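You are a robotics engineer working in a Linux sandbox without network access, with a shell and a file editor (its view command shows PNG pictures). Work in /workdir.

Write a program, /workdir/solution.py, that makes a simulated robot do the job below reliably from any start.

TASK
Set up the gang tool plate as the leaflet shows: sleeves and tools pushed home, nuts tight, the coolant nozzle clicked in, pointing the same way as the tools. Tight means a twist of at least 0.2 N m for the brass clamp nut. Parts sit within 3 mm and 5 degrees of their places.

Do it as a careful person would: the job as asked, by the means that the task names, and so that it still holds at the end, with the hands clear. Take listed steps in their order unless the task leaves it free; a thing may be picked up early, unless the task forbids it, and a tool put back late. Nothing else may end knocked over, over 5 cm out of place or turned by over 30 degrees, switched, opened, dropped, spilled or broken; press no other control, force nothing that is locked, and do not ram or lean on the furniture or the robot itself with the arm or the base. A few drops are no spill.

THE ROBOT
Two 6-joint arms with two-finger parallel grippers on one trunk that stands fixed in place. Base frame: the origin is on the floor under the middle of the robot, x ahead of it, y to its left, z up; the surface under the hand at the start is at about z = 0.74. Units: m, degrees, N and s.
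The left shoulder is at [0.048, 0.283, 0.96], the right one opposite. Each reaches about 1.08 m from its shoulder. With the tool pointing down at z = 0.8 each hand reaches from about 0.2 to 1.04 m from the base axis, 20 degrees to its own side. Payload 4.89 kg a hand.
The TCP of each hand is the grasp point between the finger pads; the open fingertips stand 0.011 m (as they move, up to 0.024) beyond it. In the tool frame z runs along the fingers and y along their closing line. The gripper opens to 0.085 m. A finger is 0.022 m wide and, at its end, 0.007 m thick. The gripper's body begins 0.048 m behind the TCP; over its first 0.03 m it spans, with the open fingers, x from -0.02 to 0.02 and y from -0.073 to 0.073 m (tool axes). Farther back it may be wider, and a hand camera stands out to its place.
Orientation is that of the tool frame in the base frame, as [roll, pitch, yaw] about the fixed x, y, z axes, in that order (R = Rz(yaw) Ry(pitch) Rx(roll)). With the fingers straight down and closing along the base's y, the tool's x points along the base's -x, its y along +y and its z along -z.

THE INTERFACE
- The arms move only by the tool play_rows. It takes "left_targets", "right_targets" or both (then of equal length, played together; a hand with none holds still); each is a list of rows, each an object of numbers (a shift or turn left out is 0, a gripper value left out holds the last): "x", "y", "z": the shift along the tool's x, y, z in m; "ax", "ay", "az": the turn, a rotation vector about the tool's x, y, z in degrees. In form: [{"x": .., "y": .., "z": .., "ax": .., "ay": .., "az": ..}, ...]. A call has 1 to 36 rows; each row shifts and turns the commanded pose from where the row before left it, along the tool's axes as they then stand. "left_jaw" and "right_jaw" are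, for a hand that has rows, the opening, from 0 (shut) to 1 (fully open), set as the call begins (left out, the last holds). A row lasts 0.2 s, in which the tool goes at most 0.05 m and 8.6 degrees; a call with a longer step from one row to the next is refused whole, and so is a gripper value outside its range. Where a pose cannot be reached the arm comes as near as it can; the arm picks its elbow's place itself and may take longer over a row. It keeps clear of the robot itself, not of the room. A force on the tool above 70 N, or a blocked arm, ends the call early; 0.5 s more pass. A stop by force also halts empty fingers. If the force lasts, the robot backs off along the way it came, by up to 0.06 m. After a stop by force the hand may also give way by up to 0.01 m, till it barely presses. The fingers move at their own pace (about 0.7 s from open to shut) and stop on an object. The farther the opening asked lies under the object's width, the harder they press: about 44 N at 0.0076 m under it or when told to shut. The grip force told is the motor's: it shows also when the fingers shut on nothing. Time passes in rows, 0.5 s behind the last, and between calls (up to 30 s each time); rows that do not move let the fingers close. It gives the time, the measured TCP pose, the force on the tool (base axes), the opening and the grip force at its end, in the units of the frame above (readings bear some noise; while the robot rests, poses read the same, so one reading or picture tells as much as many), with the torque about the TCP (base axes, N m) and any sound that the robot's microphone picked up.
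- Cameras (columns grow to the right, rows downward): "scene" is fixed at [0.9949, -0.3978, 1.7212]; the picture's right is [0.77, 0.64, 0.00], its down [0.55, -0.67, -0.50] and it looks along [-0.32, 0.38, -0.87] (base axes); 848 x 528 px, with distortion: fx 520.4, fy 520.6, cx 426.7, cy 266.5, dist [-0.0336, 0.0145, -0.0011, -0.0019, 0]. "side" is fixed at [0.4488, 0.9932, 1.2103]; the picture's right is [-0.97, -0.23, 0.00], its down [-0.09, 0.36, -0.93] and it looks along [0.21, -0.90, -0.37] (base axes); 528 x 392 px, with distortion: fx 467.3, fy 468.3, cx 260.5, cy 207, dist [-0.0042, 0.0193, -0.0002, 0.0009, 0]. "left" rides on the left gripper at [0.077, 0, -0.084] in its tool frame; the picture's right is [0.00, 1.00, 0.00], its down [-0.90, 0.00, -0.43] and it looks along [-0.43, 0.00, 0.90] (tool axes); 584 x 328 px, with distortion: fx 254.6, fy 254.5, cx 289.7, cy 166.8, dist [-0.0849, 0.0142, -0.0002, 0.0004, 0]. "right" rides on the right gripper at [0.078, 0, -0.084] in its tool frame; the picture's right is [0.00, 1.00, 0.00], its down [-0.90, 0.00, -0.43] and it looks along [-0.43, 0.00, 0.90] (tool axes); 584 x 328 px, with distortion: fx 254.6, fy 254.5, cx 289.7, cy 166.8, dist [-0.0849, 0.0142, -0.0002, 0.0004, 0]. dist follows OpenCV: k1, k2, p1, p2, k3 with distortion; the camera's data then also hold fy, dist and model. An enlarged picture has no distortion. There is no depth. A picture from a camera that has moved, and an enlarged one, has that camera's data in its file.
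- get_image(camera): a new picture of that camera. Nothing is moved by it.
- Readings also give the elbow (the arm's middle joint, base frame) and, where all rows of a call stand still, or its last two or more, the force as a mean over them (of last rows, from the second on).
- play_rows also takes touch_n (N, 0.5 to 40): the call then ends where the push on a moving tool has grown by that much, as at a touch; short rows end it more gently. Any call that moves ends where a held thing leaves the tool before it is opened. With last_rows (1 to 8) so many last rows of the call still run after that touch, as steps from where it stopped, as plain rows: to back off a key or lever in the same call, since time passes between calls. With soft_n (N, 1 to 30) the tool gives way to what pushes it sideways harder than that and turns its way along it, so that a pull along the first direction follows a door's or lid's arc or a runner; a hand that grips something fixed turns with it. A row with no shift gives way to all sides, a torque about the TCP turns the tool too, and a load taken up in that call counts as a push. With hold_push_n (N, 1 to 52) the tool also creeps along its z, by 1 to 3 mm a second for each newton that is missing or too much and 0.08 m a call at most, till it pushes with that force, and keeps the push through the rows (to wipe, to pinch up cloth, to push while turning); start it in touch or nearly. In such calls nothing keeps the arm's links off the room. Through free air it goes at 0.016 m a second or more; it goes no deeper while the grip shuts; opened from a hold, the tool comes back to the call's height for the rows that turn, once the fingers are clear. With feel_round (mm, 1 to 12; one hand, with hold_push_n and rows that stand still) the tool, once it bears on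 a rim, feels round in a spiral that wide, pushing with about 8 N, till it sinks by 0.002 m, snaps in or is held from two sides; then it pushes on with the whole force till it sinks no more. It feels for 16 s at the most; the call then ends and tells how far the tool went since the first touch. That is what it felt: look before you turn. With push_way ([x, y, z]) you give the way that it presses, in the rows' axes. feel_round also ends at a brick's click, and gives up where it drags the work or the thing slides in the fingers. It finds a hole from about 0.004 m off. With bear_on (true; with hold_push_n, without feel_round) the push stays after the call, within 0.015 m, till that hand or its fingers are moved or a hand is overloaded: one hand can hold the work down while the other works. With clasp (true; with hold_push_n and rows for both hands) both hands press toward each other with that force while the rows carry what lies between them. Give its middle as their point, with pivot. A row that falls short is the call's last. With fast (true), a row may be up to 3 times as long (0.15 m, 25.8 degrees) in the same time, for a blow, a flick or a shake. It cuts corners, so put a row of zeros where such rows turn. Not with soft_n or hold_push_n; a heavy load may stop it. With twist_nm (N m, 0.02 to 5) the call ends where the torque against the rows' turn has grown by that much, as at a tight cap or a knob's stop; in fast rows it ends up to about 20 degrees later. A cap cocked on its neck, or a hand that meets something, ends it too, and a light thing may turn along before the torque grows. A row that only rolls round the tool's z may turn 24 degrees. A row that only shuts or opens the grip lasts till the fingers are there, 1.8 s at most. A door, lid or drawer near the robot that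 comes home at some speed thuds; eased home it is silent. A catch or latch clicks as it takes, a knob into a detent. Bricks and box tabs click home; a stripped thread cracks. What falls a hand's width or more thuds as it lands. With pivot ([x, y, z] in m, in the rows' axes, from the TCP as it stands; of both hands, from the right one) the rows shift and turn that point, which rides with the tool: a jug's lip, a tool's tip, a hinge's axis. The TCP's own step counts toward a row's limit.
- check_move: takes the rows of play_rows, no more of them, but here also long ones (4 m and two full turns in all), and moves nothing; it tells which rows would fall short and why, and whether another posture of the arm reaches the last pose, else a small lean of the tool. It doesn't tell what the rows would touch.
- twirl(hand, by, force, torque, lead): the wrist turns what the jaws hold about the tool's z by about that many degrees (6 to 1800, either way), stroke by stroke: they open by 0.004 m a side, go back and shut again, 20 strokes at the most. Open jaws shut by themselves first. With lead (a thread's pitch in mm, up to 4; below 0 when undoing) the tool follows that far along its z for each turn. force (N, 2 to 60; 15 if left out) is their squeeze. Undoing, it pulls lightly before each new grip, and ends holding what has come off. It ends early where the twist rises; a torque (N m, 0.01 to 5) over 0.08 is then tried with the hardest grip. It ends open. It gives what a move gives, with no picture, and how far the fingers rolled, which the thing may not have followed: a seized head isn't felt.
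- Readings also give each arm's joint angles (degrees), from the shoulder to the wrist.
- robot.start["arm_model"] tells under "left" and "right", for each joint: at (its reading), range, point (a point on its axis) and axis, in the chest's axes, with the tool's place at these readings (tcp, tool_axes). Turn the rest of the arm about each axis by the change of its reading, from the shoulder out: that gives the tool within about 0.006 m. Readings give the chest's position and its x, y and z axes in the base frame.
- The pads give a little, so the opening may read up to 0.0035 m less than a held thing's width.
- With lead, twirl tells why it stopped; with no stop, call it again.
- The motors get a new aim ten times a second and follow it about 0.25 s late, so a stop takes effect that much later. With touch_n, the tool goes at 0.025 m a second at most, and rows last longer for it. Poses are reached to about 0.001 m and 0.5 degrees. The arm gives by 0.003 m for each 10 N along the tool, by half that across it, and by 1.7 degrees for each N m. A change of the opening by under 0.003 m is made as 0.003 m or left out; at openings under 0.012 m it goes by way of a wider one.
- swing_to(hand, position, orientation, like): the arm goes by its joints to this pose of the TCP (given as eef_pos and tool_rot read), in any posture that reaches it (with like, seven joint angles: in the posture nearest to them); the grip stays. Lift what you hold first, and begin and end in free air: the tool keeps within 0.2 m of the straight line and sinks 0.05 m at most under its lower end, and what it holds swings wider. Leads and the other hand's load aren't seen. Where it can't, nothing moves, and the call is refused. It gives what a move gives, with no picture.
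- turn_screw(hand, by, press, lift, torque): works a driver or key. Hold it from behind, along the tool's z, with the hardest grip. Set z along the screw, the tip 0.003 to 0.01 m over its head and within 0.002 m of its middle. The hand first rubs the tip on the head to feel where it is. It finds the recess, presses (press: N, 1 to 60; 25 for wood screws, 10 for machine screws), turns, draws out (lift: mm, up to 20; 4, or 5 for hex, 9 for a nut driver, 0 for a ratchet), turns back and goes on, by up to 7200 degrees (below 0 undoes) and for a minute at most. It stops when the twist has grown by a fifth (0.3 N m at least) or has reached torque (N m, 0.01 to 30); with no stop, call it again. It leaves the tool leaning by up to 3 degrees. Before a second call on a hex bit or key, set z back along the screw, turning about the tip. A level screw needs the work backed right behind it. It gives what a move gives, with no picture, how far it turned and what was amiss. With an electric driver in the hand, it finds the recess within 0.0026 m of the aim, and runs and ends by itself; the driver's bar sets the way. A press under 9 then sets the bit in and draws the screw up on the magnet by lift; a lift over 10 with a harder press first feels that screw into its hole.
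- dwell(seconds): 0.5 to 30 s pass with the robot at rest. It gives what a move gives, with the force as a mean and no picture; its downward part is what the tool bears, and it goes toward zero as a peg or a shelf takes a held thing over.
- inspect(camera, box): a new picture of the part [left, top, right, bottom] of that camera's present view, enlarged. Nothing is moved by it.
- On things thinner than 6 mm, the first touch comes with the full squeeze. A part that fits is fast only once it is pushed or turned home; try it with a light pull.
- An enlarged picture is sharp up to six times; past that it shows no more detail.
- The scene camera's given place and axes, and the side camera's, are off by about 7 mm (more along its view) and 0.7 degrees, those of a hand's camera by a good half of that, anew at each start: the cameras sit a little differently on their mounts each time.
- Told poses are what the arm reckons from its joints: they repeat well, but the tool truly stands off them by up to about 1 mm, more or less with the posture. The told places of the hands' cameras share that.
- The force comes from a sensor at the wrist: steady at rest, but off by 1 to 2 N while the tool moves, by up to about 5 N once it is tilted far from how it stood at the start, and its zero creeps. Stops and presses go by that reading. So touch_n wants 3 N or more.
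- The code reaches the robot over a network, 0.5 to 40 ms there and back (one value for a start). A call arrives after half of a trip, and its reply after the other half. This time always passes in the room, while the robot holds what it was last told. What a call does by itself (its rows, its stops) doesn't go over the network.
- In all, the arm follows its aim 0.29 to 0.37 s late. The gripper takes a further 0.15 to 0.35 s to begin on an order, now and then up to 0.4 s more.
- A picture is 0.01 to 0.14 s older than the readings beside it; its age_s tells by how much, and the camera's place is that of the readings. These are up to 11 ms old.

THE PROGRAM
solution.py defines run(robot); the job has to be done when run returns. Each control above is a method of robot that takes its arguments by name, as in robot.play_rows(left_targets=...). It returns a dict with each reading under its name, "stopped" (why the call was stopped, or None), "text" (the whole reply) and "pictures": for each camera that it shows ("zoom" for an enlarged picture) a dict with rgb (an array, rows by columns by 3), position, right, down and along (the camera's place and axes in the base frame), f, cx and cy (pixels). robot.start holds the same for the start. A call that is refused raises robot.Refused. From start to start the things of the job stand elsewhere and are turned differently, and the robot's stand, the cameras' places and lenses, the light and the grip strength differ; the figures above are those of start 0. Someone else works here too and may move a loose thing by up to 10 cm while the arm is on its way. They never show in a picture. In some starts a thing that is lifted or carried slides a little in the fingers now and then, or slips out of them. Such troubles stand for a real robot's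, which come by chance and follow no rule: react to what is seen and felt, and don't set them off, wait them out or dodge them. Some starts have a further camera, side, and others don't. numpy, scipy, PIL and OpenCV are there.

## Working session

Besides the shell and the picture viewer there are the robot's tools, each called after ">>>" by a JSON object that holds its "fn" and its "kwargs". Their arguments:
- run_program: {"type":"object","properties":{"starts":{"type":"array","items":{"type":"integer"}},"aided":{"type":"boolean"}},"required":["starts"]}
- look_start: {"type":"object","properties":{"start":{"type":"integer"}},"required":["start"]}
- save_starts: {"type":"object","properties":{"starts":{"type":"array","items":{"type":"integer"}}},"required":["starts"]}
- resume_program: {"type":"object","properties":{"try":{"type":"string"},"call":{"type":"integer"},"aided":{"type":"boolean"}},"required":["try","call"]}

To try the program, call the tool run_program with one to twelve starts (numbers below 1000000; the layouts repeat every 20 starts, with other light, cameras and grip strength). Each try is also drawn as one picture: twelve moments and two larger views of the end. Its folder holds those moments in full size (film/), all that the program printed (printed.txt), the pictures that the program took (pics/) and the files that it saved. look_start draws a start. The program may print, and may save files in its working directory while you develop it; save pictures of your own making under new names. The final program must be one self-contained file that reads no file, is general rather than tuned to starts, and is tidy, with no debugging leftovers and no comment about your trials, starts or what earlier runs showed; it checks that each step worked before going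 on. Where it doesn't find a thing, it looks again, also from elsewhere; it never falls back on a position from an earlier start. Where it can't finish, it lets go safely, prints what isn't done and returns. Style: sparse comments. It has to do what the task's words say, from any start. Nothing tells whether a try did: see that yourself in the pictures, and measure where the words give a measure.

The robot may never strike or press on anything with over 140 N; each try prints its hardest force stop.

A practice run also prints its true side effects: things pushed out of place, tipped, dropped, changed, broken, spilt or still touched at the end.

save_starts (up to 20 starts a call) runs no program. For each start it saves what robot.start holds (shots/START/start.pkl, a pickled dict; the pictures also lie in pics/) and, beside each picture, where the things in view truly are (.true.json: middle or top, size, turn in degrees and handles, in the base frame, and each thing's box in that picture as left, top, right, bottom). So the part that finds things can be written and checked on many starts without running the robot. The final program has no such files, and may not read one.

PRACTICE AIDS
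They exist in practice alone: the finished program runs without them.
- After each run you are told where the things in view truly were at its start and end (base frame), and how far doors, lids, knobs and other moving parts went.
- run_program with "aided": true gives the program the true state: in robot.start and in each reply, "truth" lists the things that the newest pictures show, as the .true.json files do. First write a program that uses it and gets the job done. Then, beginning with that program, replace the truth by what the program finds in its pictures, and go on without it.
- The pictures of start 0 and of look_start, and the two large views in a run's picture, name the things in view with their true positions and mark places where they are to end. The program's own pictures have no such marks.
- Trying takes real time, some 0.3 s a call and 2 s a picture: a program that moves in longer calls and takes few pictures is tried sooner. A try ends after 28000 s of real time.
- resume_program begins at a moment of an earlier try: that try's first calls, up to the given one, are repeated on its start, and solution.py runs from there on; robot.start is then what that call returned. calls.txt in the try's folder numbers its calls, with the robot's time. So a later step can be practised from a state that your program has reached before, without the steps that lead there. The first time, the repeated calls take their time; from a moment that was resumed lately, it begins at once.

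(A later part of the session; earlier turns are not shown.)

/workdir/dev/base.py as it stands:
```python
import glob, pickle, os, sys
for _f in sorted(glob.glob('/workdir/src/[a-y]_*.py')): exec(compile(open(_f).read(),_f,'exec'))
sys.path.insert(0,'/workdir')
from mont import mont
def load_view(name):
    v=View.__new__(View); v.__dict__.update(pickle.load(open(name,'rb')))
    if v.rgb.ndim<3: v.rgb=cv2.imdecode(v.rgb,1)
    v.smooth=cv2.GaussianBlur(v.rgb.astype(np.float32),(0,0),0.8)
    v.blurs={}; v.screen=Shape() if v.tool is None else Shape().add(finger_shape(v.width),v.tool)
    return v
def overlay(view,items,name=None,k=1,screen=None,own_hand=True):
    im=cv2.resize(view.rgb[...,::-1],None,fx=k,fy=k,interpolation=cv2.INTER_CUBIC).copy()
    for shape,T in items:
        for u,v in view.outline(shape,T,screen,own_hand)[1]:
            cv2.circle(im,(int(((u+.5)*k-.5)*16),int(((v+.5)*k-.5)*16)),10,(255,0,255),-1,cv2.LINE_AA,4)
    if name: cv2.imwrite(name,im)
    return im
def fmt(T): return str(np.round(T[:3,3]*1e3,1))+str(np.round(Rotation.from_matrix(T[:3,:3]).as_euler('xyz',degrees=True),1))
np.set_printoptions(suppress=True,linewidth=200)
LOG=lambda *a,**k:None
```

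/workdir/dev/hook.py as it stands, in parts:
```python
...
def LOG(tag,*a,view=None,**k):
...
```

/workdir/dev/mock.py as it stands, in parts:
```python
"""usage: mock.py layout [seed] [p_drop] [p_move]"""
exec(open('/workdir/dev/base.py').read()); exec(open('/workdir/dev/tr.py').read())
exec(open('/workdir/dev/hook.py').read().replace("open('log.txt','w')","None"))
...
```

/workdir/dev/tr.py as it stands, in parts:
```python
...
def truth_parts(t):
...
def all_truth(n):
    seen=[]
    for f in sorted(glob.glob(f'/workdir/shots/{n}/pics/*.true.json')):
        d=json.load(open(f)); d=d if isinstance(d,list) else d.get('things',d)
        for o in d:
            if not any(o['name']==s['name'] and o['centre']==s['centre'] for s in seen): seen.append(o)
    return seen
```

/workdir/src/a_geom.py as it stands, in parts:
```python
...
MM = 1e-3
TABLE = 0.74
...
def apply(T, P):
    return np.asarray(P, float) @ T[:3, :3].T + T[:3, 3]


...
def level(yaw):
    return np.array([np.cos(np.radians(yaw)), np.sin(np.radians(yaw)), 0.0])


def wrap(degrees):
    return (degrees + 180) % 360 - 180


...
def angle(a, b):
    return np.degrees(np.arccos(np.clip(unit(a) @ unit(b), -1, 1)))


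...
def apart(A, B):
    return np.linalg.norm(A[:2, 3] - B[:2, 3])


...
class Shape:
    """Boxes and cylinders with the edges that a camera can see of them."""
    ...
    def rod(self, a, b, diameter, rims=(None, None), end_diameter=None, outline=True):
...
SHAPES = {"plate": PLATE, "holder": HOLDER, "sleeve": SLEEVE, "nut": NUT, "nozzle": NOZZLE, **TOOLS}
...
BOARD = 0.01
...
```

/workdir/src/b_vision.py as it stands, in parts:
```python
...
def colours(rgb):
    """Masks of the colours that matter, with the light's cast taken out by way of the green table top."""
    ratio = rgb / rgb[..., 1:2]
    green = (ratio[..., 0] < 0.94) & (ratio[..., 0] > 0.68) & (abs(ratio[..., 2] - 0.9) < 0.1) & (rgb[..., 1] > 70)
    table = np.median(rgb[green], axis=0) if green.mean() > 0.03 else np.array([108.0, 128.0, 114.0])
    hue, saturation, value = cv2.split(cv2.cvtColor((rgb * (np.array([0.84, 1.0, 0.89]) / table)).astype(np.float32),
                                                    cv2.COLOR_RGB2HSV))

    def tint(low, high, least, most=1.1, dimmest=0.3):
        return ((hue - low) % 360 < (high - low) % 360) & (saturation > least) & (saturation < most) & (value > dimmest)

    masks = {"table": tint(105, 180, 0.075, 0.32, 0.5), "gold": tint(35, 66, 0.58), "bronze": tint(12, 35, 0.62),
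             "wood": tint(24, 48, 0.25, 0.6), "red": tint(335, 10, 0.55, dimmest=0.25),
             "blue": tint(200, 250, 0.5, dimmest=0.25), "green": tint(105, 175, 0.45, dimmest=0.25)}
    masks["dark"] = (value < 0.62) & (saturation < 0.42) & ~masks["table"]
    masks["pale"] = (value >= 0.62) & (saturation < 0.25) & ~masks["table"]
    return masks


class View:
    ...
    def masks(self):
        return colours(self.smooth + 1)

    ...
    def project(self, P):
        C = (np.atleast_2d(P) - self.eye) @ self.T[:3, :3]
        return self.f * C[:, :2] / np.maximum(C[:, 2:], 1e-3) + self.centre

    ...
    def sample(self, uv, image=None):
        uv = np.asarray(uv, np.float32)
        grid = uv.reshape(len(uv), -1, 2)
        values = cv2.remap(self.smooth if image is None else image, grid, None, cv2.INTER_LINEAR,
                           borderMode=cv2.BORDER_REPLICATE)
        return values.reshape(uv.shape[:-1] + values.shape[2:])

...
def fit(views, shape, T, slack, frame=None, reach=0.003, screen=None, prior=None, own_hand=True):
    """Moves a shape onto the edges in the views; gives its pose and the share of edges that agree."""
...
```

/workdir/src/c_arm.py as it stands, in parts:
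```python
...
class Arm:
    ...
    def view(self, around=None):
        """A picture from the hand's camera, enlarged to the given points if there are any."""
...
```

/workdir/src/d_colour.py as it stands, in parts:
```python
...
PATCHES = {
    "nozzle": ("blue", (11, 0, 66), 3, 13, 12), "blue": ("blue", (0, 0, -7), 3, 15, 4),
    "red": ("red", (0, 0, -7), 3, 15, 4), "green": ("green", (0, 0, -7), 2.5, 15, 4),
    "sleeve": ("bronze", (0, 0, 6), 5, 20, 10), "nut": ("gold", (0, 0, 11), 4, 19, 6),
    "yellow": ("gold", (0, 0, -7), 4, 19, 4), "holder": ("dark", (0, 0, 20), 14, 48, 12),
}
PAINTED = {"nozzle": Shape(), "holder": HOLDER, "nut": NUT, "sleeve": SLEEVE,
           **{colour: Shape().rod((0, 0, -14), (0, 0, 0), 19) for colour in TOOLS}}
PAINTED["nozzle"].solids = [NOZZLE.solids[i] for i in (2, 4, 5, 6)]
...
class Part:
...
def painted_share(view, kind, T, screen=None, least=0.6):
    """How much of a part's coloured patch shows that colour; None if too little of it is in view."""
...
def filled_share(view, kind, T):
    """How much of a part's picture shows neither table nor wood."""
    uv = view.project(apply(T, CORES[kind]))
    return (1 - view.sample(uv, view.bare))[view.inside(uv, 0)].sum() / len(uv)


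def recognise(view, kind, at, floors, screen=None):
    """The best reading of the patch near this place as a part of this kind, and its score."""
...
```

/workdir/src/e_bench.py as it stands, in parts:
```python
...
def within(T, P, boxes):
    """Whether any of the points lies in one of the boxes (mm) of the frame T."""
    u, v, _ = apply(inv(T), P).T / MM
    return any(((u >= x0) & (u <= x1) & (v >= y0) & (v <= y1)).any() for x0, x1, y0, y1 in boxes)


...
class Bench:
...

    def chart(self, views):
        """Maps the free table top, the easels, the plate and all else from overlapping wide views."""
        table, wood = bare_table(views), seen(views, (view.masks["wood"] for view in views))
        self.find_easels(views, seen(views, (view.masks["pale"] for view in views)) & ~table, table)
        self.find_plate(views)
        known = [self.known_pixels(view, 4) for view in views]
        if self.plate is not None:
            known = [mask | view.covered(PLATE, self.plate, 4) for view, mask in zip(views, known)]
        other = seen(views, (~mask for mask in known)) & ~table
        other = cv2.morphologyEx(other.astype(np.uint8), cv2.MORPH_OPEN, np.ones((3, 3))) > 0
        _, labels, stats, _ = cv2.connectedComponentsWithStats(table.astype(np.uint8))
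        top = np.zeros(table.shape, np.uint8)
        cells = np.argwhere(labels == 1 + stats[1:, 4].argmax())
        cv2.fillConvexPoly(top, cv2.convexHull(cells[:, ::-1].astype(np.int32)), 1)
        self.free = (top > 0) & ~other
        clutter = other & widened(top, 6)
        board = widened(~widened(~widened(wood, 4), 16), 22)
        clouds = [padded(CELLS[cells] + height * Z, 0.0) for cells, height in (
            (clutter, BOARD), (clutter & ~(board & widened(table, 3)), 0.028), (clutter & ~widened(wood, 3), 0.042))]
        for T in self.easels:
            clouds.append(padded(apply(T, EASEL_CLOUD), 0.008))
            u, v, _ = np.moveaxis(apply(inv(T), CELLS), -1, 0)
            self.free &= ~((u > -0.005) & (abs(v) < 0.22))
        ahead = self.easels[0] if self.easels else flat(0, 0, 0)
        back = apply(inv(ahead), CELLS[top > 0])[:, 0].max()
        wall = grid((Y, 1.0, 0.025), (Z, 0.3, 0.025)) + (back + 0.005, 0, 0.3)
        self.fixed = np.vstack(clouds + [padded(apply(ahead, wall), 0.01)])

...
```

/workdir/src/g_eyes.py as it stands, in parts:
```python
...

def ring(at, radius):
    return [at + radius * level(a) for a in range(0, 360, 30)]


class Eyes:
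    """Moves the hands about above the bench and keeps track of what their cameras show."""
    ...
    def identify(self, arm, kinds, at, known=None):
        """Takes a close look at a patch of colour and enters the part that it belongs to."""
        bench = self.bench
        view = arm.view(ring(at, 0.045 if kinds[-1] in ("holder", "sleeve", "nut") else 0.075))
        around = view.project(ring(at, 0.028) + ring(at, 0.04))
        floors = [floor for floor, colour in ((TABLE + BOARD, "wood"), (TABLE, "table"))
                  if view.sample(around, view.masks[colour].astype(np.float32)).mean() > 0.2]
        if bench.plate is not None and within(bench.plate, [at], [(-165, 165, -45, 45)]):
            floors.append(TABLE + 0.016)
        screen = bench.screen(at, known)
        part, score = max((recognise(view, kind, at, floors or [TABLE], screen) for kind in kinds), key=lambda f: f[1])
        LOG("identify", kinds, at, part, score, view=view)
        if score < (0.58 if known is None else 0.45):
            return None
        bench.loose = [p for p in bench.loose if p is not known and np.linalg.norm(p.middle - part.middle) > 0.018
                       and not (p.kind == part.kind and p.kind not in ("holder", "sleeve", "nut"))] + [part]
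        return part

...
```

```bash
cd /workdir && for s in 3 7; do echo == $s; grep -E " (trouble|moved|recovery|gone|plate_move|carried|detour|survey) " runs/015_start$s/log.txt | sed -E 's/^[0-9,]{8,} /... /' | cut -c1-130 | head -24; done
```

```text
== 3
004 c24 t26 gone nut [726.8 479.1 739.9][-0. -0.  0.]
013 c38 t38 gone nut [692.1  55.8 739.9][0.1 0.  0. ]
021 c52 t51 gone green [ 736.3 -265.3  770. ][177.  90. 154.]
022 c52 t51 gone nut [770.7 -58.8 739.9][0. 0. 0.]
023 c52 t51 gone blue [ 692.2 -367.7  770. ][  0.6  90.  -22.2]
030 c64 t62 gone nut [691.3  57.2 739.9][0. 0. 0.]
... c71 t69 survey {'blue': 1, 'nut': 2} [831.1 150.9 740. ][  0.   0. -96.] [978.2 -51.3 740. ][-0.   0.  -1.8] [ 906.6 -775.8  7
049 c81 t88 gone nut [727.2 478.  739.9][-0.  0. -0.]
056 c98 t112 gone green [ 733.5 -263.6  770. ][  4.   90.  -19.4]
057 c100 t114 gone blue [ 692.1 -368.2  770. ][  0.6  90.  -22.2]
058 c102 t117 gone nut [769.  -57.9 739.9][0. 0. 0.]
061 c108 t124 gone nut [691.5  56.7 739.9][0. 0. 0.]
... c112 t126 survey {} [831.2 150.8 740. ][  0.   0. -96.] [975.3 -48.4 740. ][-0.   0.  -3.2] [ 906.  -776.2  740. ][-0.  -0.  -
    c112 t126 plate_move left [810.  50. 740.][  0.   0. -81.] []
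    c125 t172 carried None [810.1  50.2 740. ][  0.    0.  -81.2]
    c129 t178 moved ('holder', 0) the plate has been moved to where there is room
    c390 t584 trouble ('red', 0) the red has slipped out of the fingers
150 c393 t586 gone nut [769.  -57.9 739.9][ 0. -0. -0.]
151 c393 t586 gone nut [689.6  57.3 739.9][-0.  0. -0.]
154 c400 t596 gone nut [725.  478.5 740. ][-0.1  0.  -0. ]
158 c407 t603 gone nut [744.8  38.  739.9][0. 0. 0.]
159 c407 t603 gone red [767.5 146.6 750. ][-0.2 88.6  5.1]
161 c410 t606 gone nut [692.5  55.9 740. ][0.1 0.  0. ]
163 c416 t613 gone blue [ 690.  -365.1  769.9][  0.6  90.  -22.3]
== 7
007 c29 t31 gone nut [795.4 502.5 739.9][0. 0. 0.]
010 c35 t36 gone nut [677.2 445.4 739.9][0. 0. 0.]
027 c64 t60 gone red [ 582.1 -361.5  770. ][179.9  90.   23.7]
033 c71 t68 gone nut [592.7 320.7 739.9][-0.1 -0.   0. ]
... c71 t68 survey {'holder': 1, 'red': 1, 'blue': 1, 'green': 1, 'nut': 2} [758.3  29.7 740. ][  0.    0.  -95.6] [852.9 -68.8 74
049 c79 t83 gone nut [591.5 321.4 739.9][-0. -0.  0.]
050 c87 t92 gone nut [677.3 445.1 739.9][-0.  0. -0.]
058 c109 t118 gone blue [ 619.5 -406.3  770. ][ 0.5 90.  25.9]
059 c111 t120 gone red [ 594.9 -355.7  770. ][ 0.4 90.  25.1]
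... c112 t120 survey {'red': 1, 'blue': 1, 'green': 1, 'nut': 1} [758.3  29.7 740. ][  0.    0.  -95.6] [858.5 -63.5 740. ][ 0.   
105 c219 t318 gone nut [592.3 320.5 739.9][-0.1  0.  -0. ]
    c249 t385 moved ('sleeve', 0) the sleeve isn't where it was
    c253 t389 moved ('sleeve', 0) the sleeve isn't where it was
    c313 t491 moved ('sleeve', 2) the sleeve isn't where it was
    c317 t494 moved ('sleeve', 2) the sleeve isn't where it was
146 c353 t543 gone nut [795.8 502.4 739.9][-0.1  0.  -0. ]
148 c358 t549 gone nut [677.2 445.1 739.9][-0.1  0.  -0. ]
158 c380 t571 gone red [ 595.1 -356.1  770. ][ 180.    90.  -156.1]
159 c380 t571 gone green [ 569.1 -300.9  759.9][-170.1   89.9 -145.6]
165 c387 t577 gone nut [592.9 320.2 739.9][-0.1 -0.   0. ]
... c387 t577 survey {'red': 1, 'blue': 1, 'green': 1, 'nut': 2} [758.7  29.1 740. ][  0.    0.  -95.6] [853.1 -68.6 740. ][ 0.  0
180 c394 t599 gone nut [591.5 321.7 739.9][0. 0. 0.]
181 c402 t610 gone nut [677.3 445.2 739.9][-0.  0. -0.]
190 c425 t637 gone blue [ 619.7 -406.6  770. ][ 0.3 90.  25.6]
```

```bash
cd /workdir && cat mont.py | head -20; cat > dev/sh.py <<'EOF'
exec(open('/workdir/dev/base.py').read())
def lv(run,n): return load_view(glob.glob(f'/workdir/runs/{run}/{n:03d}_*.pkl')[0])
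def crop(v,at,r=30,k=5,items=()):
    im=overlay(v,items,k=k); uv=v.project(at)[0]; x,y=int(uv[0]*k),int(uv[1]*k); R=r*k
    im=cv2.copyMakeBorder(im,R,R,R,R,0); return im[max(0,y):max(0,y)+2*R,max(0,x):max(0,x)+2*R]
def tile(ims,cols,name,w=None,labels=None):
    H=max(i.shape[0] for i in ims); W=max(i.shape[1] for i in ims); out=[]
    for j,i in enumerate(ims):
        i=cv2.copyMakeBorder(i,0,H-i.shape[0],0,W-i.shape[1],0).copy()
        if labels: cv2.putText(i,str(labels[j]),(4,16),0,0.55,(0,255,255),2)
        out.append(i)
    while len(out)%cols: out.append(np.zeros_like(out[0]))
    im=np.vstack([np.hstack(out[i:i+cols]) for i in range(0,len(out),cols)])
    if w: im=cv2.resize(im,(w,int(im.shape[0]*w/im.shape[1])),interpolation=cv2.INTER_AREA)
    cv2.imwrite(name,im)
EOF
cat > dev/u1.py <<'EOF'
exec(open('/workdir/dev/sh.py').read())
ims=[];lab=[]
for run,n in [('015_start17',19),('015_start17',29),('015_start17',35),('015_start17',52),('015_start3',21),('015_start3',23),('015_start7',27),('015_start7',58)]:
    v=lv(run,n); kind,T=v.extra['args']
    ims.append(crop(v,T[:3,3],25,6,[(SHAPES[kind],T)])); lab.append(f'{n} {kind} {np.round(v.project(T[:3,3])[0])}')
    print(n,kind,np.round(v.project(T[:3,3])[0]),np.linalg.norm(v.eye-T[:3,3]).round(2),painted_share(v,kind,T))
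tile(ims,4,'v/a.png',labels=lab)
EOF
python dev/u1.py
```

```text
import sys, cv2, numpy as np
def mont(files, cols, out, scale=1.0, labels=None):
    ims=[cv2.imread(f) if isinstance(f,str) else f for f in files]
    ims=[cv2.resize(i,None,fx=scale,fy=scale,interpolation=cv2.INTER_AREA if scale<1 else cv2.INTER_CUBIC) for i in ims]
    h=max(i.shape[0] for i in ims); w=max(i.shape[1] for i in ims)
    rows=(len(ims)+cols-1)//cols
    M=np.zeros((rows*h,cols*w,3),np.uint8)
    for k,i in enumerate(ims):
        r,c=divmod(k,cols); M[r*h:r*h+i.shape[0],c*w:c*w+i.shape[1]]=i
        if labels: cv2.putText(M,str(labels[k]),(c*w+5,r*h+20),0,0.6,(0,255,255),2)
    cv2.imwrite(out,M)
if __name__=='__main__':
    out,cols,scale=sys.argv[1],int(sys.argv[2]),float(sys.argv[3])
    mont(sys.argv[4:],cols,out,scale,[f.split('/')[-1][:-4] for f in sys.argv[4:]])
19 nut [539.  93.] 0.62 0.12924263
29 nut [467. 124.] 0.55 0.06039041
35 nut [265. 173.] 0.47 0.010271616
52 green [51. 48.] 0.49 0.007522583
21 green [429. 162.] 0.5 0.08898438
23 blue [371. 135.] 0.45 0.07683309
27 red [134.  72.] 0.49 0.122860864
58 blue [219. 154.] 0.41 0.058760908
```

View /workdir/v/a.png

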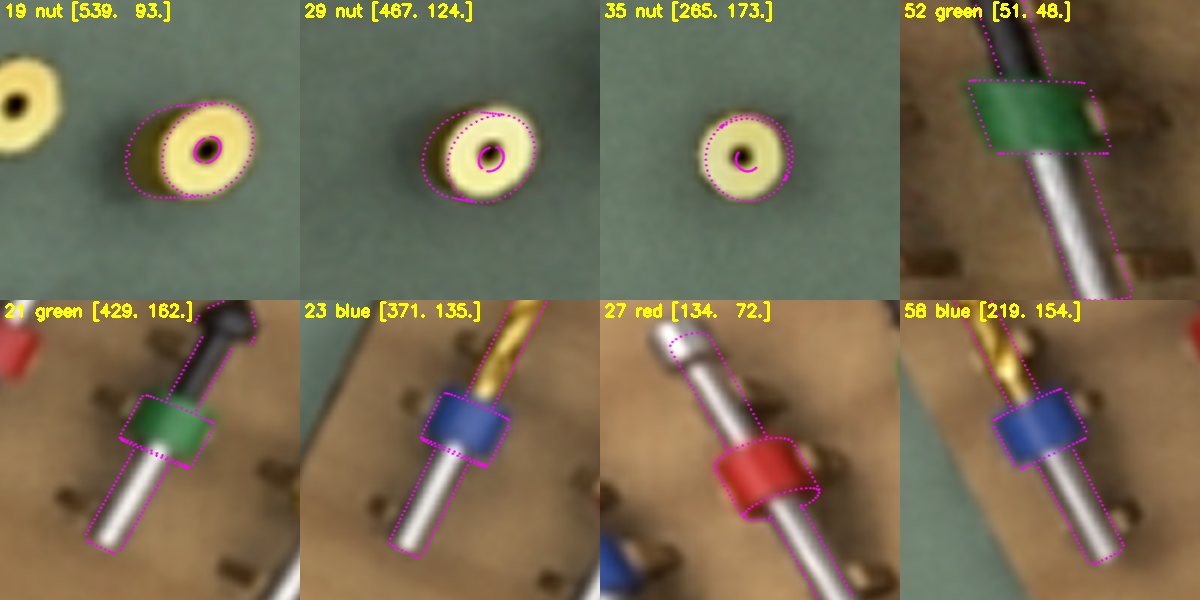

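```bash
cd /workdir && cat > dev/u2.py <<'EOF'
exec(open('/workdir/dev/sh.py').read())
run=sys.argv[1]; ims=[];lab=[]
for n in map(int,sys.argv[2].split(',')):
    v=lv(run,n); a=v.extra['args']; items=[]
    for x in a:
        if isinstance(x,tuple) and len(x)==4 and isinstance(x[1],np.ndarray): items.append((SHAPES[x[0]],x[1]))
    if 'T' in v.extra and v.extra['T'] is not None:
        k=a[0] if isinstance(a[0],str) else a[0][0] if isinstance(a[0],tuple) else 'plate'
        items.append((SHAPES[k],v.extra['T']))
    ims.append(overlay(v,items)); lab.append(n)
tile(ims,int(sys.argv[3]) if len(sys.argv)>3 else 3,'v/a.png',labels=lab,w=int(sys.argv[4]) if len(sys.argv)>4 else 1400)
EOF
python dev/u2.py 015_start17 8,13,15,16,20,61,4,5,87
```

```text
(no output)
```

View /workdir/v/a.png

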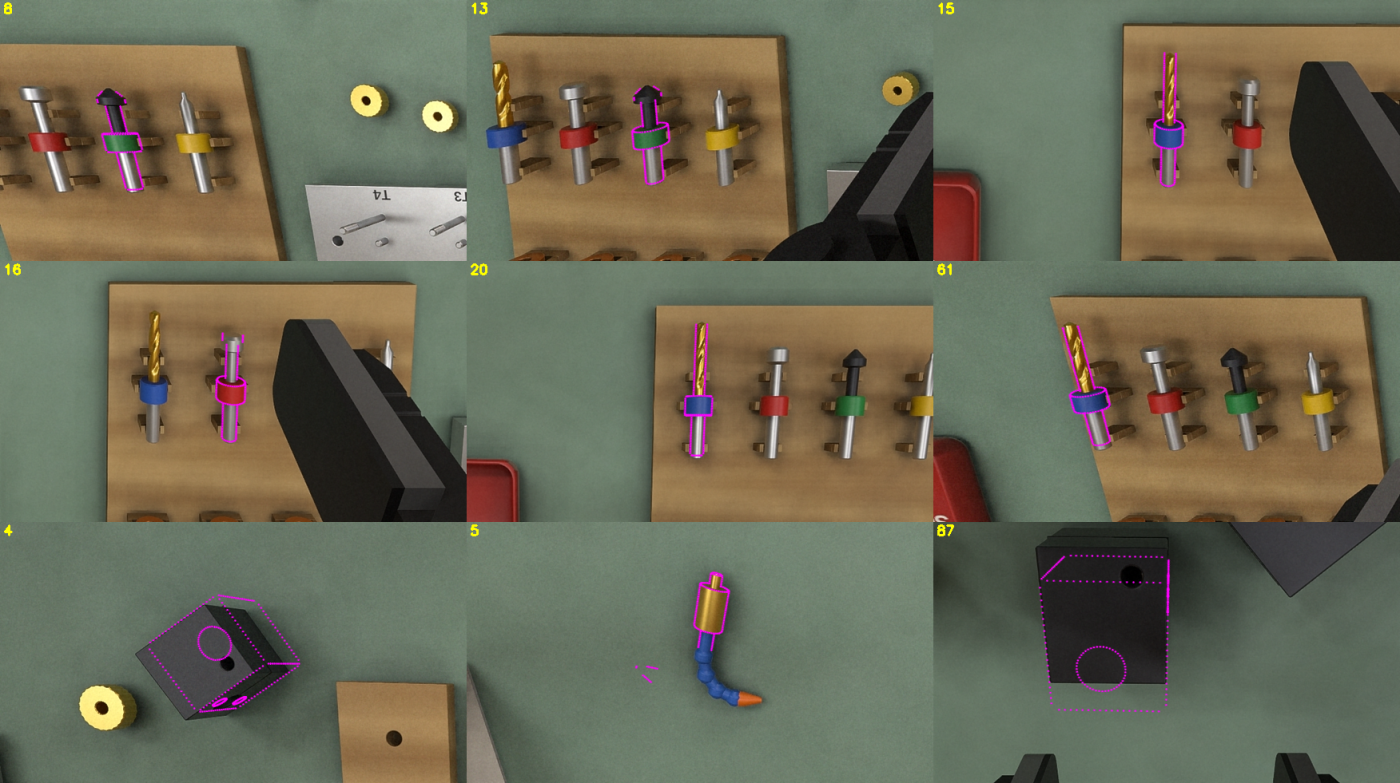

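```bash
cd /workdir && cat dev/t10.py dev/tr.py; ls runs; cat > dev/u3.py <<'EOF'
exec(open('/workdir/dev/sh.py').read())
def hsv(v):
    rgb=v.smooth+1; ratio = rgb / rgb[..., 1:2]
    green = (ratio[..., 0] < 0.94) & (ratio[..., 0] > 0.68) & (abs(ratio[..., 2] - 0.9) < 0.1) & (rgb[..., 1] > 70)
    table = np.median(rgb[green], axis=0) if green.mean() > 0.03 else np.array([108.0, 128.0, 114.0])
    return cv2.cvtColor((rgb * (np.array([0.84, 1.0, 0.89]) / table)).astype(np.float32),cv2.COLOR_RGB2HSV)
for run in ['015_start17','015_start3','015_start7']:
    out=[];W=[]
    for f in sorted(glob.glob(f'runs/{run}/*_identify.pkl'))[:150]:
        v=load_view(f); a=v.extra['args']; H=hsv(v)
        if v.masks['wood'].mean()>0.2: W.append(np.percentile(H[cv2.erode(v.masks['wood'].astype(np.uint8),np.ones((7,7)))>0],[1,50,99],axis=0))
        if a[2] is None or a[2][0]!='nut' or a[3]<0.6: continue
        P=apply(a[2][1],np.array([level(t)*0.008+0.016*Z for t in range(0,360,30)]))
        out.append(np.median(v.sample(v.project(P),H),axis=0))
    out=np.array(out); print(run,len(out)); print(out[np.argsort(out[:,1])][::max(1,len(out)//6)].round(2).tolist()); print('wood',np.round(np.min(W,0)[0],2),np.round(np.median(W,0)[1],2),np.round(np.max(W,0)[2],2))
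EOF
python dev/u3.py
```

```text
exec(open('dev/base.py').read()); exec(open('dev/tr.py').read())
import time
for st in map(int,sys.argv[1:]):
    TP=truth_parts(all_truth(st)); out=[]; t0=time.time()
    for f in sorted(glob.glob(f'runs/013_start{st}/*identify.pkl')):
        v=load_view(f); at=v.extra['at']; kinds=v.extra['kinds']
        around = v.project([at + 0.03 * level(a) for a in range(0, 360, 10)])
        floors = [floor for floor, colour in ((TABLE + BOARD, "wood"), (TABLE, "table")) if v.sample(around, v.masks[colour].astype(np.float32)).mean() > 0.2]
        p,s=max((recognise(v,k,at,floors or [TABLE]) for k in kinds),key=lambda x:x[1])
        if p is None: out.append(f'{f[-16:-13]}:none'); continue
        c=[(apart(T,p.T),T) for k,T in TP if k==p.kind]
        d,T=min(c,key=lambda x:x[0]) if c else (9,p.T)
        ang=angle(T[:3,0],p.T[:3,0]) if p.kind=='holder' else angle(T[:3,2],p.T[:3,2])
        ok=d<0.008 and ang<5 and abs(T[2,3]-p.T[2,3])<0.003
        out.append(f"{f[-16:-13]}:{p.kind[:3]} {s:.2f}"+('' if ok or p.kind=='nozzle' else f' BAD({d*1e3:.0f},{ang:.0f},{(p.T[2,3]-T[2,3])*1e3:.0f})'))
    print(st,round(time.time()-t0),'s',' | '.join(out))
import json
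NAMES={'gang tool plate':'plate','split tool holder':'holder','bronze reducing sleeve':'sleeve','red bar stop':'red','yellow center drill':'yellow','blue twist drill':'blue','green countersink':'green','brass clamp nut':'nut'}
def truth_parts(t):
    out=[]
    for o in t:
        k=NAMES.get(o['name'],'nozzle' if 'nozzle' in o['name'] else None)
        if k is None: continue
        c=np.array(o['centre'])
        if k in('holder','nut','plate'): T=flat(c[0],c[1],o['yaw'])
        elif k=='nozzle': T=flat(c[0],c[1],o['yaw'])
        else:
            H=SHAPES[k].hull(); mid=(H[:,2].min()+H[:,2].max())/2
            T=flat(c[0],c[1],o['yaw']+90)@CRADLE@pose((0,0,-mid))
        out.append((k,T))
    return out
def all_truth(n):
    seen=[]
    for f in sorted(glob.glob(f'/workdir/shots/{n}/pics/*.true.json')):
        d=json.load(open(f)); d=d if isinstance(d,list) else d.get('things',d)
        for o in d:
            if not any(o['name']==s['name'] and o['centre']==s['centre'] for s in seen): seen.append(o)
    return seen
002_start14
003_start14
004_start14
005_start14
006_start14
007_start11
007_start13
007_start16
007_start17
007_start2
007_start7
008_start17
009_start17
010_start17
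011_start17
012_start17
013_start1
013_start10
013_start13
013_start15
013_start3
014_start17
014_start3
015_start17
015_start3
015_start7
015_start17 43
[[42.54999923706055, 0.6100000143051147, 1.590000033378601], [43.79999923706055, 0.6200000047683716, 1.2599999904632568], [43.849998474121094, 0.6299999952316284, 1.559999942779541], [43.810001373291016, 0.6299999952316284, 1.559999942779541], [43.189998626708984, 0.6499999761581421, 1.2799999713897705], [41.630001068115234, 0.6600000262260437, 1.399999976158142], [38.310001373291016, 0.7200000286102295, 1.0800000429153442]]
wood [30.3   0.38  0.37] [34.51  0.45  1.11] [41.83  0.58  1.52]
015_start3 47
[[43.880001068115234, 0.6200000047683716, 1.7100000381469727], [42.91999816894531, 0.6299999952316284, 1.6200000047683716], [43.369998931884766, 0.6299999952316284, 1.659999966621399], [41.7599983215332, 0.6499999761581421, 1.2999999523162842], [41.91999816894531, 0.6600000262260437, 1.2599999904632568], [40.380001068115234, 0.6700000166893005, 1.149999976158142], [39.93000030517578, 0.6899999976158142, 1.0700000524520874]]
wood [30.62  0.38  0.34] [34.35  0.44  1.12] [42.07  0.57  1.4 ]
015_start7 29
[[43.88999938964844, 0.6000000238418579, 1.7799999713897705], [43.959999084472656, 0.6100000143051147, 1.7699999809265137], [43.630001068115234, 0.6100000143051147, 1.75], [42.2400016784668, 0.6399999856948853, 1.399999976158142], [42.310001373291016, 0.6600000262260437, 1.4500000476837158], [41.90999984741211, 0.6700000166893005, 1.2999999523162842], [39.61000061035156, 0.6899999976158142, 1.1799999475479126], [39.45000076293945, 0.6899999976158142, 1.1799999475479126]]
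wood [30.14  0.39  0.37] [34.28  0.44  1.1 ] [41.68  0.57  1.39]
```

```bash
cd /workdir && cat >> dev/sh.py <<'EOF'
def hsv(v):
    rgb=v.smooth+1; ratio = rgb / rgb[..., 1:2]
    green = (ratio[..., 0] < 0.94) & (ratio[..., 0] > 0.68) & (abs(ratio[..., 2] - 0.9) < 0.1) & (rgb[..., 1] > 70)
    table = np.median(rgb[green], axis=0) if green.mean() > 0.03 else np.array([108.0, 128.0, 114.0])
    return cv2.cvtColor((rgb * (np.array([0.84, 1.0, 0.89]) / table)).astype(np.float32),cv2.COLOR_RGB2HSV)
EOF
cat > dev/u3.py <<'EOF'
exec(open('/workdir/dev/sh.py').read())
for run in ['015_start17','015_start3','015_start7']:
    out=[]
    for f in sorted(glob.glob(f'runs/{run}/*_gone.pkl'))[:40]:
        v=load_view(f); a=v.extra['args']; H=hsv(v)
        if a[0]!='nut': continue
        P=apply(a[1],np.array([level(t)*0.008+0.016*Z for t in range(0,360,30)]))
        out.append(np.median(v.sample(v.project(P),H),axis=0))
    out=np.array(out,float); print(run,len(out)); print(out[np.argsort(out[:,1])][::max(1,len(out)//6)].round(2).tolist())
EOF
python dev/u3.py
```

```text
015_start17 37
[[69.3, 0.17, 2.07], [63.64, 0.25, 1.99], [62.56, 0.28, 1.9], [60.02, 0.31, 1.87], [63.43, 0.38, 2.06], [55.49, 0.41, 2.2], [47.25, 0.54, 1.88]]
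015_start3 27
[[67.97, 0.13, 1.94], [61.08, 0.26, 2.0], [60.82, 0.27, 1.97], [60.06, 0.31, 2.03], [58.29, 0.34, 1.84], [52.01, 0.41, 1.8], [44.37, 0.57, 1.72]]
015_start7 27
[[59.23, 0.3, 1.98], [59.91, 0.31, 1.97], [57.56, 0.35, 2.12], [57.38, 0.36, 2.13], [54.38, 0.42, 1.96], [54.79, 0.44, 1.73], [49.41, 0.48, 2.01]]
```

```bash
cd /workdir && python - <<'EOF'
import re
p='src/b_vision.py'; s=open(p).read()
s=s.replace('''    masks["dark"] = (value < 0.62) & (saturation < 0.42) & ~masks["table"]
    masks["pale"] = (value >= 0.62) & (saturation < 0.25) & ~masks["table"]
''','''    glare = tint(42, 78, 0.12, dimmest=1.65)
    masks["gold"] |= glare
    masks["wood"] &= ~glare
    masks["dark"] = (value < 0.62) & (saturation < 0.42) & ~masks["table"]
    masks["pale"] = (value >= 0.62) & (saturation < 0.25) & ~masks["table"]
''')
open(p,'w').write(s)
p='src/d_colour.py'; s=open(p).read()
s=s.replace("Shape().rod((0, 0, -14), (0, 0, 0), 19)","Shape().rod((0, 0, -13.7), (0, 0, -0.3), 19.6)")
open(p,'w').write(s)
p='src/g_eyes.py'; s=open(p).read()
old=s[s.index('        around = view.project(ring(at, 0.028)'):s.index('        LOG("identify"')]
s=s.replace(old,'        part, score = bench.read(view, kinds, at, known)\n')
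open(p,'w').write(s)
p='src/e_bench.py'; s=open(p).read()
s=s.replace('''    def chart(self, views):''','''    def read(self, view, kinds, at, known=None):
        """The likeliest part of these kinds at a place in a close view, and its score."""
        around = view.project(ring(at, 0.028) + ring(at, 0.04))
        floors = [floor for floor, colour in ((TABLE + BOARD, "wood"), (TABLE, "table"))
                  if view.sample(around, view.masks[colour].astype(np.float32)).mean() > 0.2]
        if self.plate is not None and within(self.plate, [at], [(-165, 165, -45, 45)]):
            floors.append(TABLE + 0.016)
        screen = self.screen(at, known)
        return max((recognise(view, kind, at, floors or [TABLE], screen) for kind in kinds), key=lambda found: found[1])

    def chart(self, views):''')
open(p,'w').write(s)
p='src/g_eyes.py'; s=open(p).read()
r='''def ring(at, radius):
    return [at + radius * level(a) for a in range(0, 360, 30)]


'''
s=s.replace(r,''); open(p,'w').write(s)
p='src/a_geom.py'; s=open(p).read()
s=s.replace('def wrap(degrees):',r+'def wrap(degrees):'); open(p,'w').write(s)
EOF
cat > dev/u4.py <<'EOF'
exec(open('/workdir/dev/sh.py').read()); exec(open('dev/tr.py').read())
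import time
def bench_at(v):
    b=Bench(); sc=v.extra['scene']; b.plate=sc['plate']; b.mounted=sc['mounted']; b.loose=[Part(*p) for p in sc['loose']]; return b
if __name__=='__main__':
  for run in sys.argv[2:]:
    st=int(run.split('start')[1])%20; TP=truth_parts(all_truth(st)); out=[]; t0=time.time()
    for f in sorted(glob.glob(f'runs/{run}/*identify.pkl'))[:int(sys.argv[1])]:
        v=load_view(f); kinds,at=v.extra['args'][:2]; b=bench_at(v)
        b.loose=[p for p in b.loose if np.linalg.norm(p.middle-at)>0.025]
        p,s=b.read(v,kinds,at)
        if p is None: out.append(f'{f[-16:-13]}:none'); continue
        c=[(apart(T,p.T),T) for k,T in TP if k==p.kind]
        d,T=min(c,key=lambda x:x[0]) if c else (9,p.T)
        ang=angle(T[:3,0],p.T[:3,0]) if p.kind=='holder' else angle(T[:3,2],p.T[:3,2])
        ok=d<0.008 and ang<5 and abs(T[2,3]-p.T[2,3])<0.003
        out.append(f"{f[-16:-13]}:{p.kind[:3]} {s:.2f}"+('' if ok or p.kind=='nozzle' else f' BAD({d*1e3:.0f},{ang:.0f},{(p.T[2,3]-T[2,3])*1e3:.0f})'))
    print(st,round(time.time()-t0),'s',' | '.join(out))
EOF
export OMP_NUM_THREADS=1; python dev/u4.py 45 015_start17 > /tmp/a & python dev/u4.py 40 015_start7 015_start3 > /tmp/b; wait; cat /tmp/a /tmp/b
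```

```text
17 31 s 001:hol 0.95 | 002:hol 0.86 | 003:hol 0.94 | 004:hol 0.32 BAD(22,180,20) | 005:noz 0.36 | 006:yel 0.38 BAD(605,162,-20) | 007:noz 0.81 | 008:gre 0.80 | 009:sle 0.42 BAD(2,6,-0) | 010:sle 0.86 | 011:yel 0.84 | 012:red 0.67 | 013:gre 0.77 | 014:nut 0.88 | 015:blu 0.63 | 016:red 0.62 | 017:nut 0.24 BAD(274,90,22) | 018:nut 0.87 | 020:blu 0.67 | 021:gre 0.66 | 022:sle 0.79 | 023:sle 0.81 | 024:sle 0.91 | 025:nut 0.96 | 026:nut 0.23 BAD(276,90,22) | 027:nut 0.00 BAD(824,90,22) | 028:none | 030:blu 0.64 | 031:nut 0.17 BAD(281,90,12) | 032:nut 0.47 BAD(57,0,-0) | 033:nut 0.49 | 034:hol 0.31 BAD(14,138,0) | 036:nut 0.77 BAD(57,0,-0) | 037:nut 0.81 | 050:nut 0.90 | 051:hol 0.93 | 056:gre 0.70 | 057:nut 0.92 BAD(56,0,-0) | 058:nut 0.93 | 059:nut 0.82 | 061:blu 0.80 | 062:yel 0.30 BAD(175,179,0) | 063:nut 0.81 | 064:blu 0.80 | 065:nut 0.24 BAD(268,90,22)
7 27 s 001:noz 0.92 | 002:nut 0.83 | 003:hol 0.90 | 004:hol 0.85 | 005:nut 0.75 | 006:hol 0.28 BAD(17,112,0) | 008:nut 0.84 BAD(221,0,-0) | 009:nut 0.86 | 011:gre 0.74 | 012:sle 0.42 BAD(5,17,-8) | 013:sle 0.72 | 014:sle 0.61 | 015:sle 0.61 | 016:yel 0.78 | 017:red 0.57 | 018:gre 0.63 BAD(10,0,-10) | 019:hol 0.93 | 020:blu 0.64 | 021:nut 0.20 BAD(740,90,22) | 022:blu 0.71 | 023:red 0.66 | 024:gre 0.71 | 025:sle 0.89 | 026:yel 0.25 BAD(174,175,-10) | 028:blu 0.84 | 029:red 0.80 | 030:yel 0.18 BAD(181,5,-20) | 031:nut 0.93 | 032:hol 0.36 BAD(27,90,23) | 046:nut 0.83 | 047:nut 0.87 | 048:hol 0.92 | 051:nut 0.46 BAD(2,180,16) | 052:blu 0.69 | 053:red 0.56 | 054:nut 0.87 | 055:blu 0.79 | 056:red 0.72 | 057:gre 0.75 | 060:blu 0.72
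3 28 s 001:nut 0.89 BAD(260,0,-0) | 002:hol 0.91 | 003:hol 0.94 | 005:noz 0.92 | 006:nut 0.95 | 007:nut 0.48 BAD(260,0,-0) | 008:nut 0.96 | 009:hol 0.94 | 010:hol 0.79 | 011:sle 0.86 | 012:yel 0.60 | 014:red 0.74 | 015:gre 0.79 | 016:sle 0.87 | 017:sle 0.84 | 018:nut 0.87 | 019:blu 0.76 | 020:nut 0.89 | 024:blu 0.72 | 025:gre 0.48 BAD(6,1,-10) | 026:sle 0.82 | 027:nut 0.23 BAD(317,90,22) | 028:gre 0.59 | 029:nut 0.56 | 031:blu 0.78 | 032:gre 0.71 | 033:yel 0.23 BAD(166,6,0) | 034:nut 0.80 | 035:gre 0.72 | 048:nut 0.94 BAD(259,0,-0) | 050:blu 0.75 | 051:yel 0.16 BAD(181,170,-0) | 052:nut 0.57 | 053:nut 0.91 | 054:blu 0.78 | 055:nut 0.87 BAD(261,0,-0) | 059:gre 0.80 | 060:nut 0.77 | 062:blu 0.76 | 063:nut 0.84
```

```bash
cd /workdir && cat > dev/u5.py <<'EOF'
exec(open('/workdir/dev/u4.py').read().split("if __name__")[0])
ims=[];lab=[]
for spec in sys.argv[1].split(','):
    st,n=map(int,spec.split(':')); v=lv(f'{sys.argv[2]}_start{st}',n); kinds,at=v.extra['args'][:2]; b=bench_at(v)
    b.loose=[p for p in b.loose if np.linalg.norm(p.middle-at)>0.025]
    p,s=b.read(v,kinds,at); TP=truth_parts(all_truth(st%20)); col=PATCHES[kinds[-1]][0]
    c=[(np.linalg.norm(T[:2,3]-at[:2]),k,T) for k,T in TP if k in kinds]
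    if c and min(c,key=lambda x:x[0])[0]<0.04:
        _,k,T=min(c,key=lambda x:x[0]); P=Part(k,T,cradled=T[2,3]>0.76); T2,s2=fit([v],SHAPES[k],T,P.slack)
        print(spec,'true fit',round(s2,2),'paint',painted_share(v,k,T2),'fill',filled_share(v,k,T2),'off',np.round((apply(T2,np.array(PATCHES[k][1])*MM)-at)*1e3))
    im=overlay(v,[(p.shape,p.T)]); m=im.copy(); m[v.masks[col]]=(0,0,255); uv=v.project(at)[0].astype(int); cv2.circle(m,tuple(uv.tolist()),4,(255,255,0),-1)
    x=int(np.clip(uv[0]-150,0,im.shape[1]-300)); ims+=[im[:,x:x+300],m[:,x:x+300]]; lab+=[spec,round(s,2)]
tile(ims,6,'v/a.png',labels=lab,w=1400)
EOF
python dev/u5.py 17:4,17:34,7:6,7:32,17:5,17:9,7:12,17:33,7:51,3:7,7:18,3:25 015
```

```text
17:4 true fit 0.97 paint 0.64163274 fill 1.0 off [ -1. -13.   5.]
17:34 true fit 0.94 paint 0.6415534 fill 1.0 off [-2. 16.  5.]
7:6 true fit 0.87 paint 0.365678 fill 1.0 off [ -5. -13.   5.]
7:32 true fit 0.91 paint 0.4047947 fill 1.0 off [ 3. 15.  5.]
17:9 true fit 0.91 paint 0.63317186 fill 0.9965278 off [-5. 15. 15.]
7:12 true fit 0.74 paint 0.6061291 fill 0.8228443 off [ 3. 10. 15.]
17:33 true fit 0.58 paint 0.29553586 fill 0.93272567 off [ 1.  0. -4.]
7:51 true fit 0.48 paint 0.31192273 fill 0.95959926 off [ 2.  4. -4.]
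7:18 true fit 0.59 paint 0.28449798 fill 0.9092925 off [ 2. 17. 15.]
3:25 true fit 0.61 paint 0.26163736 fill 0.901875 off [ 1. -3. 15.]
```

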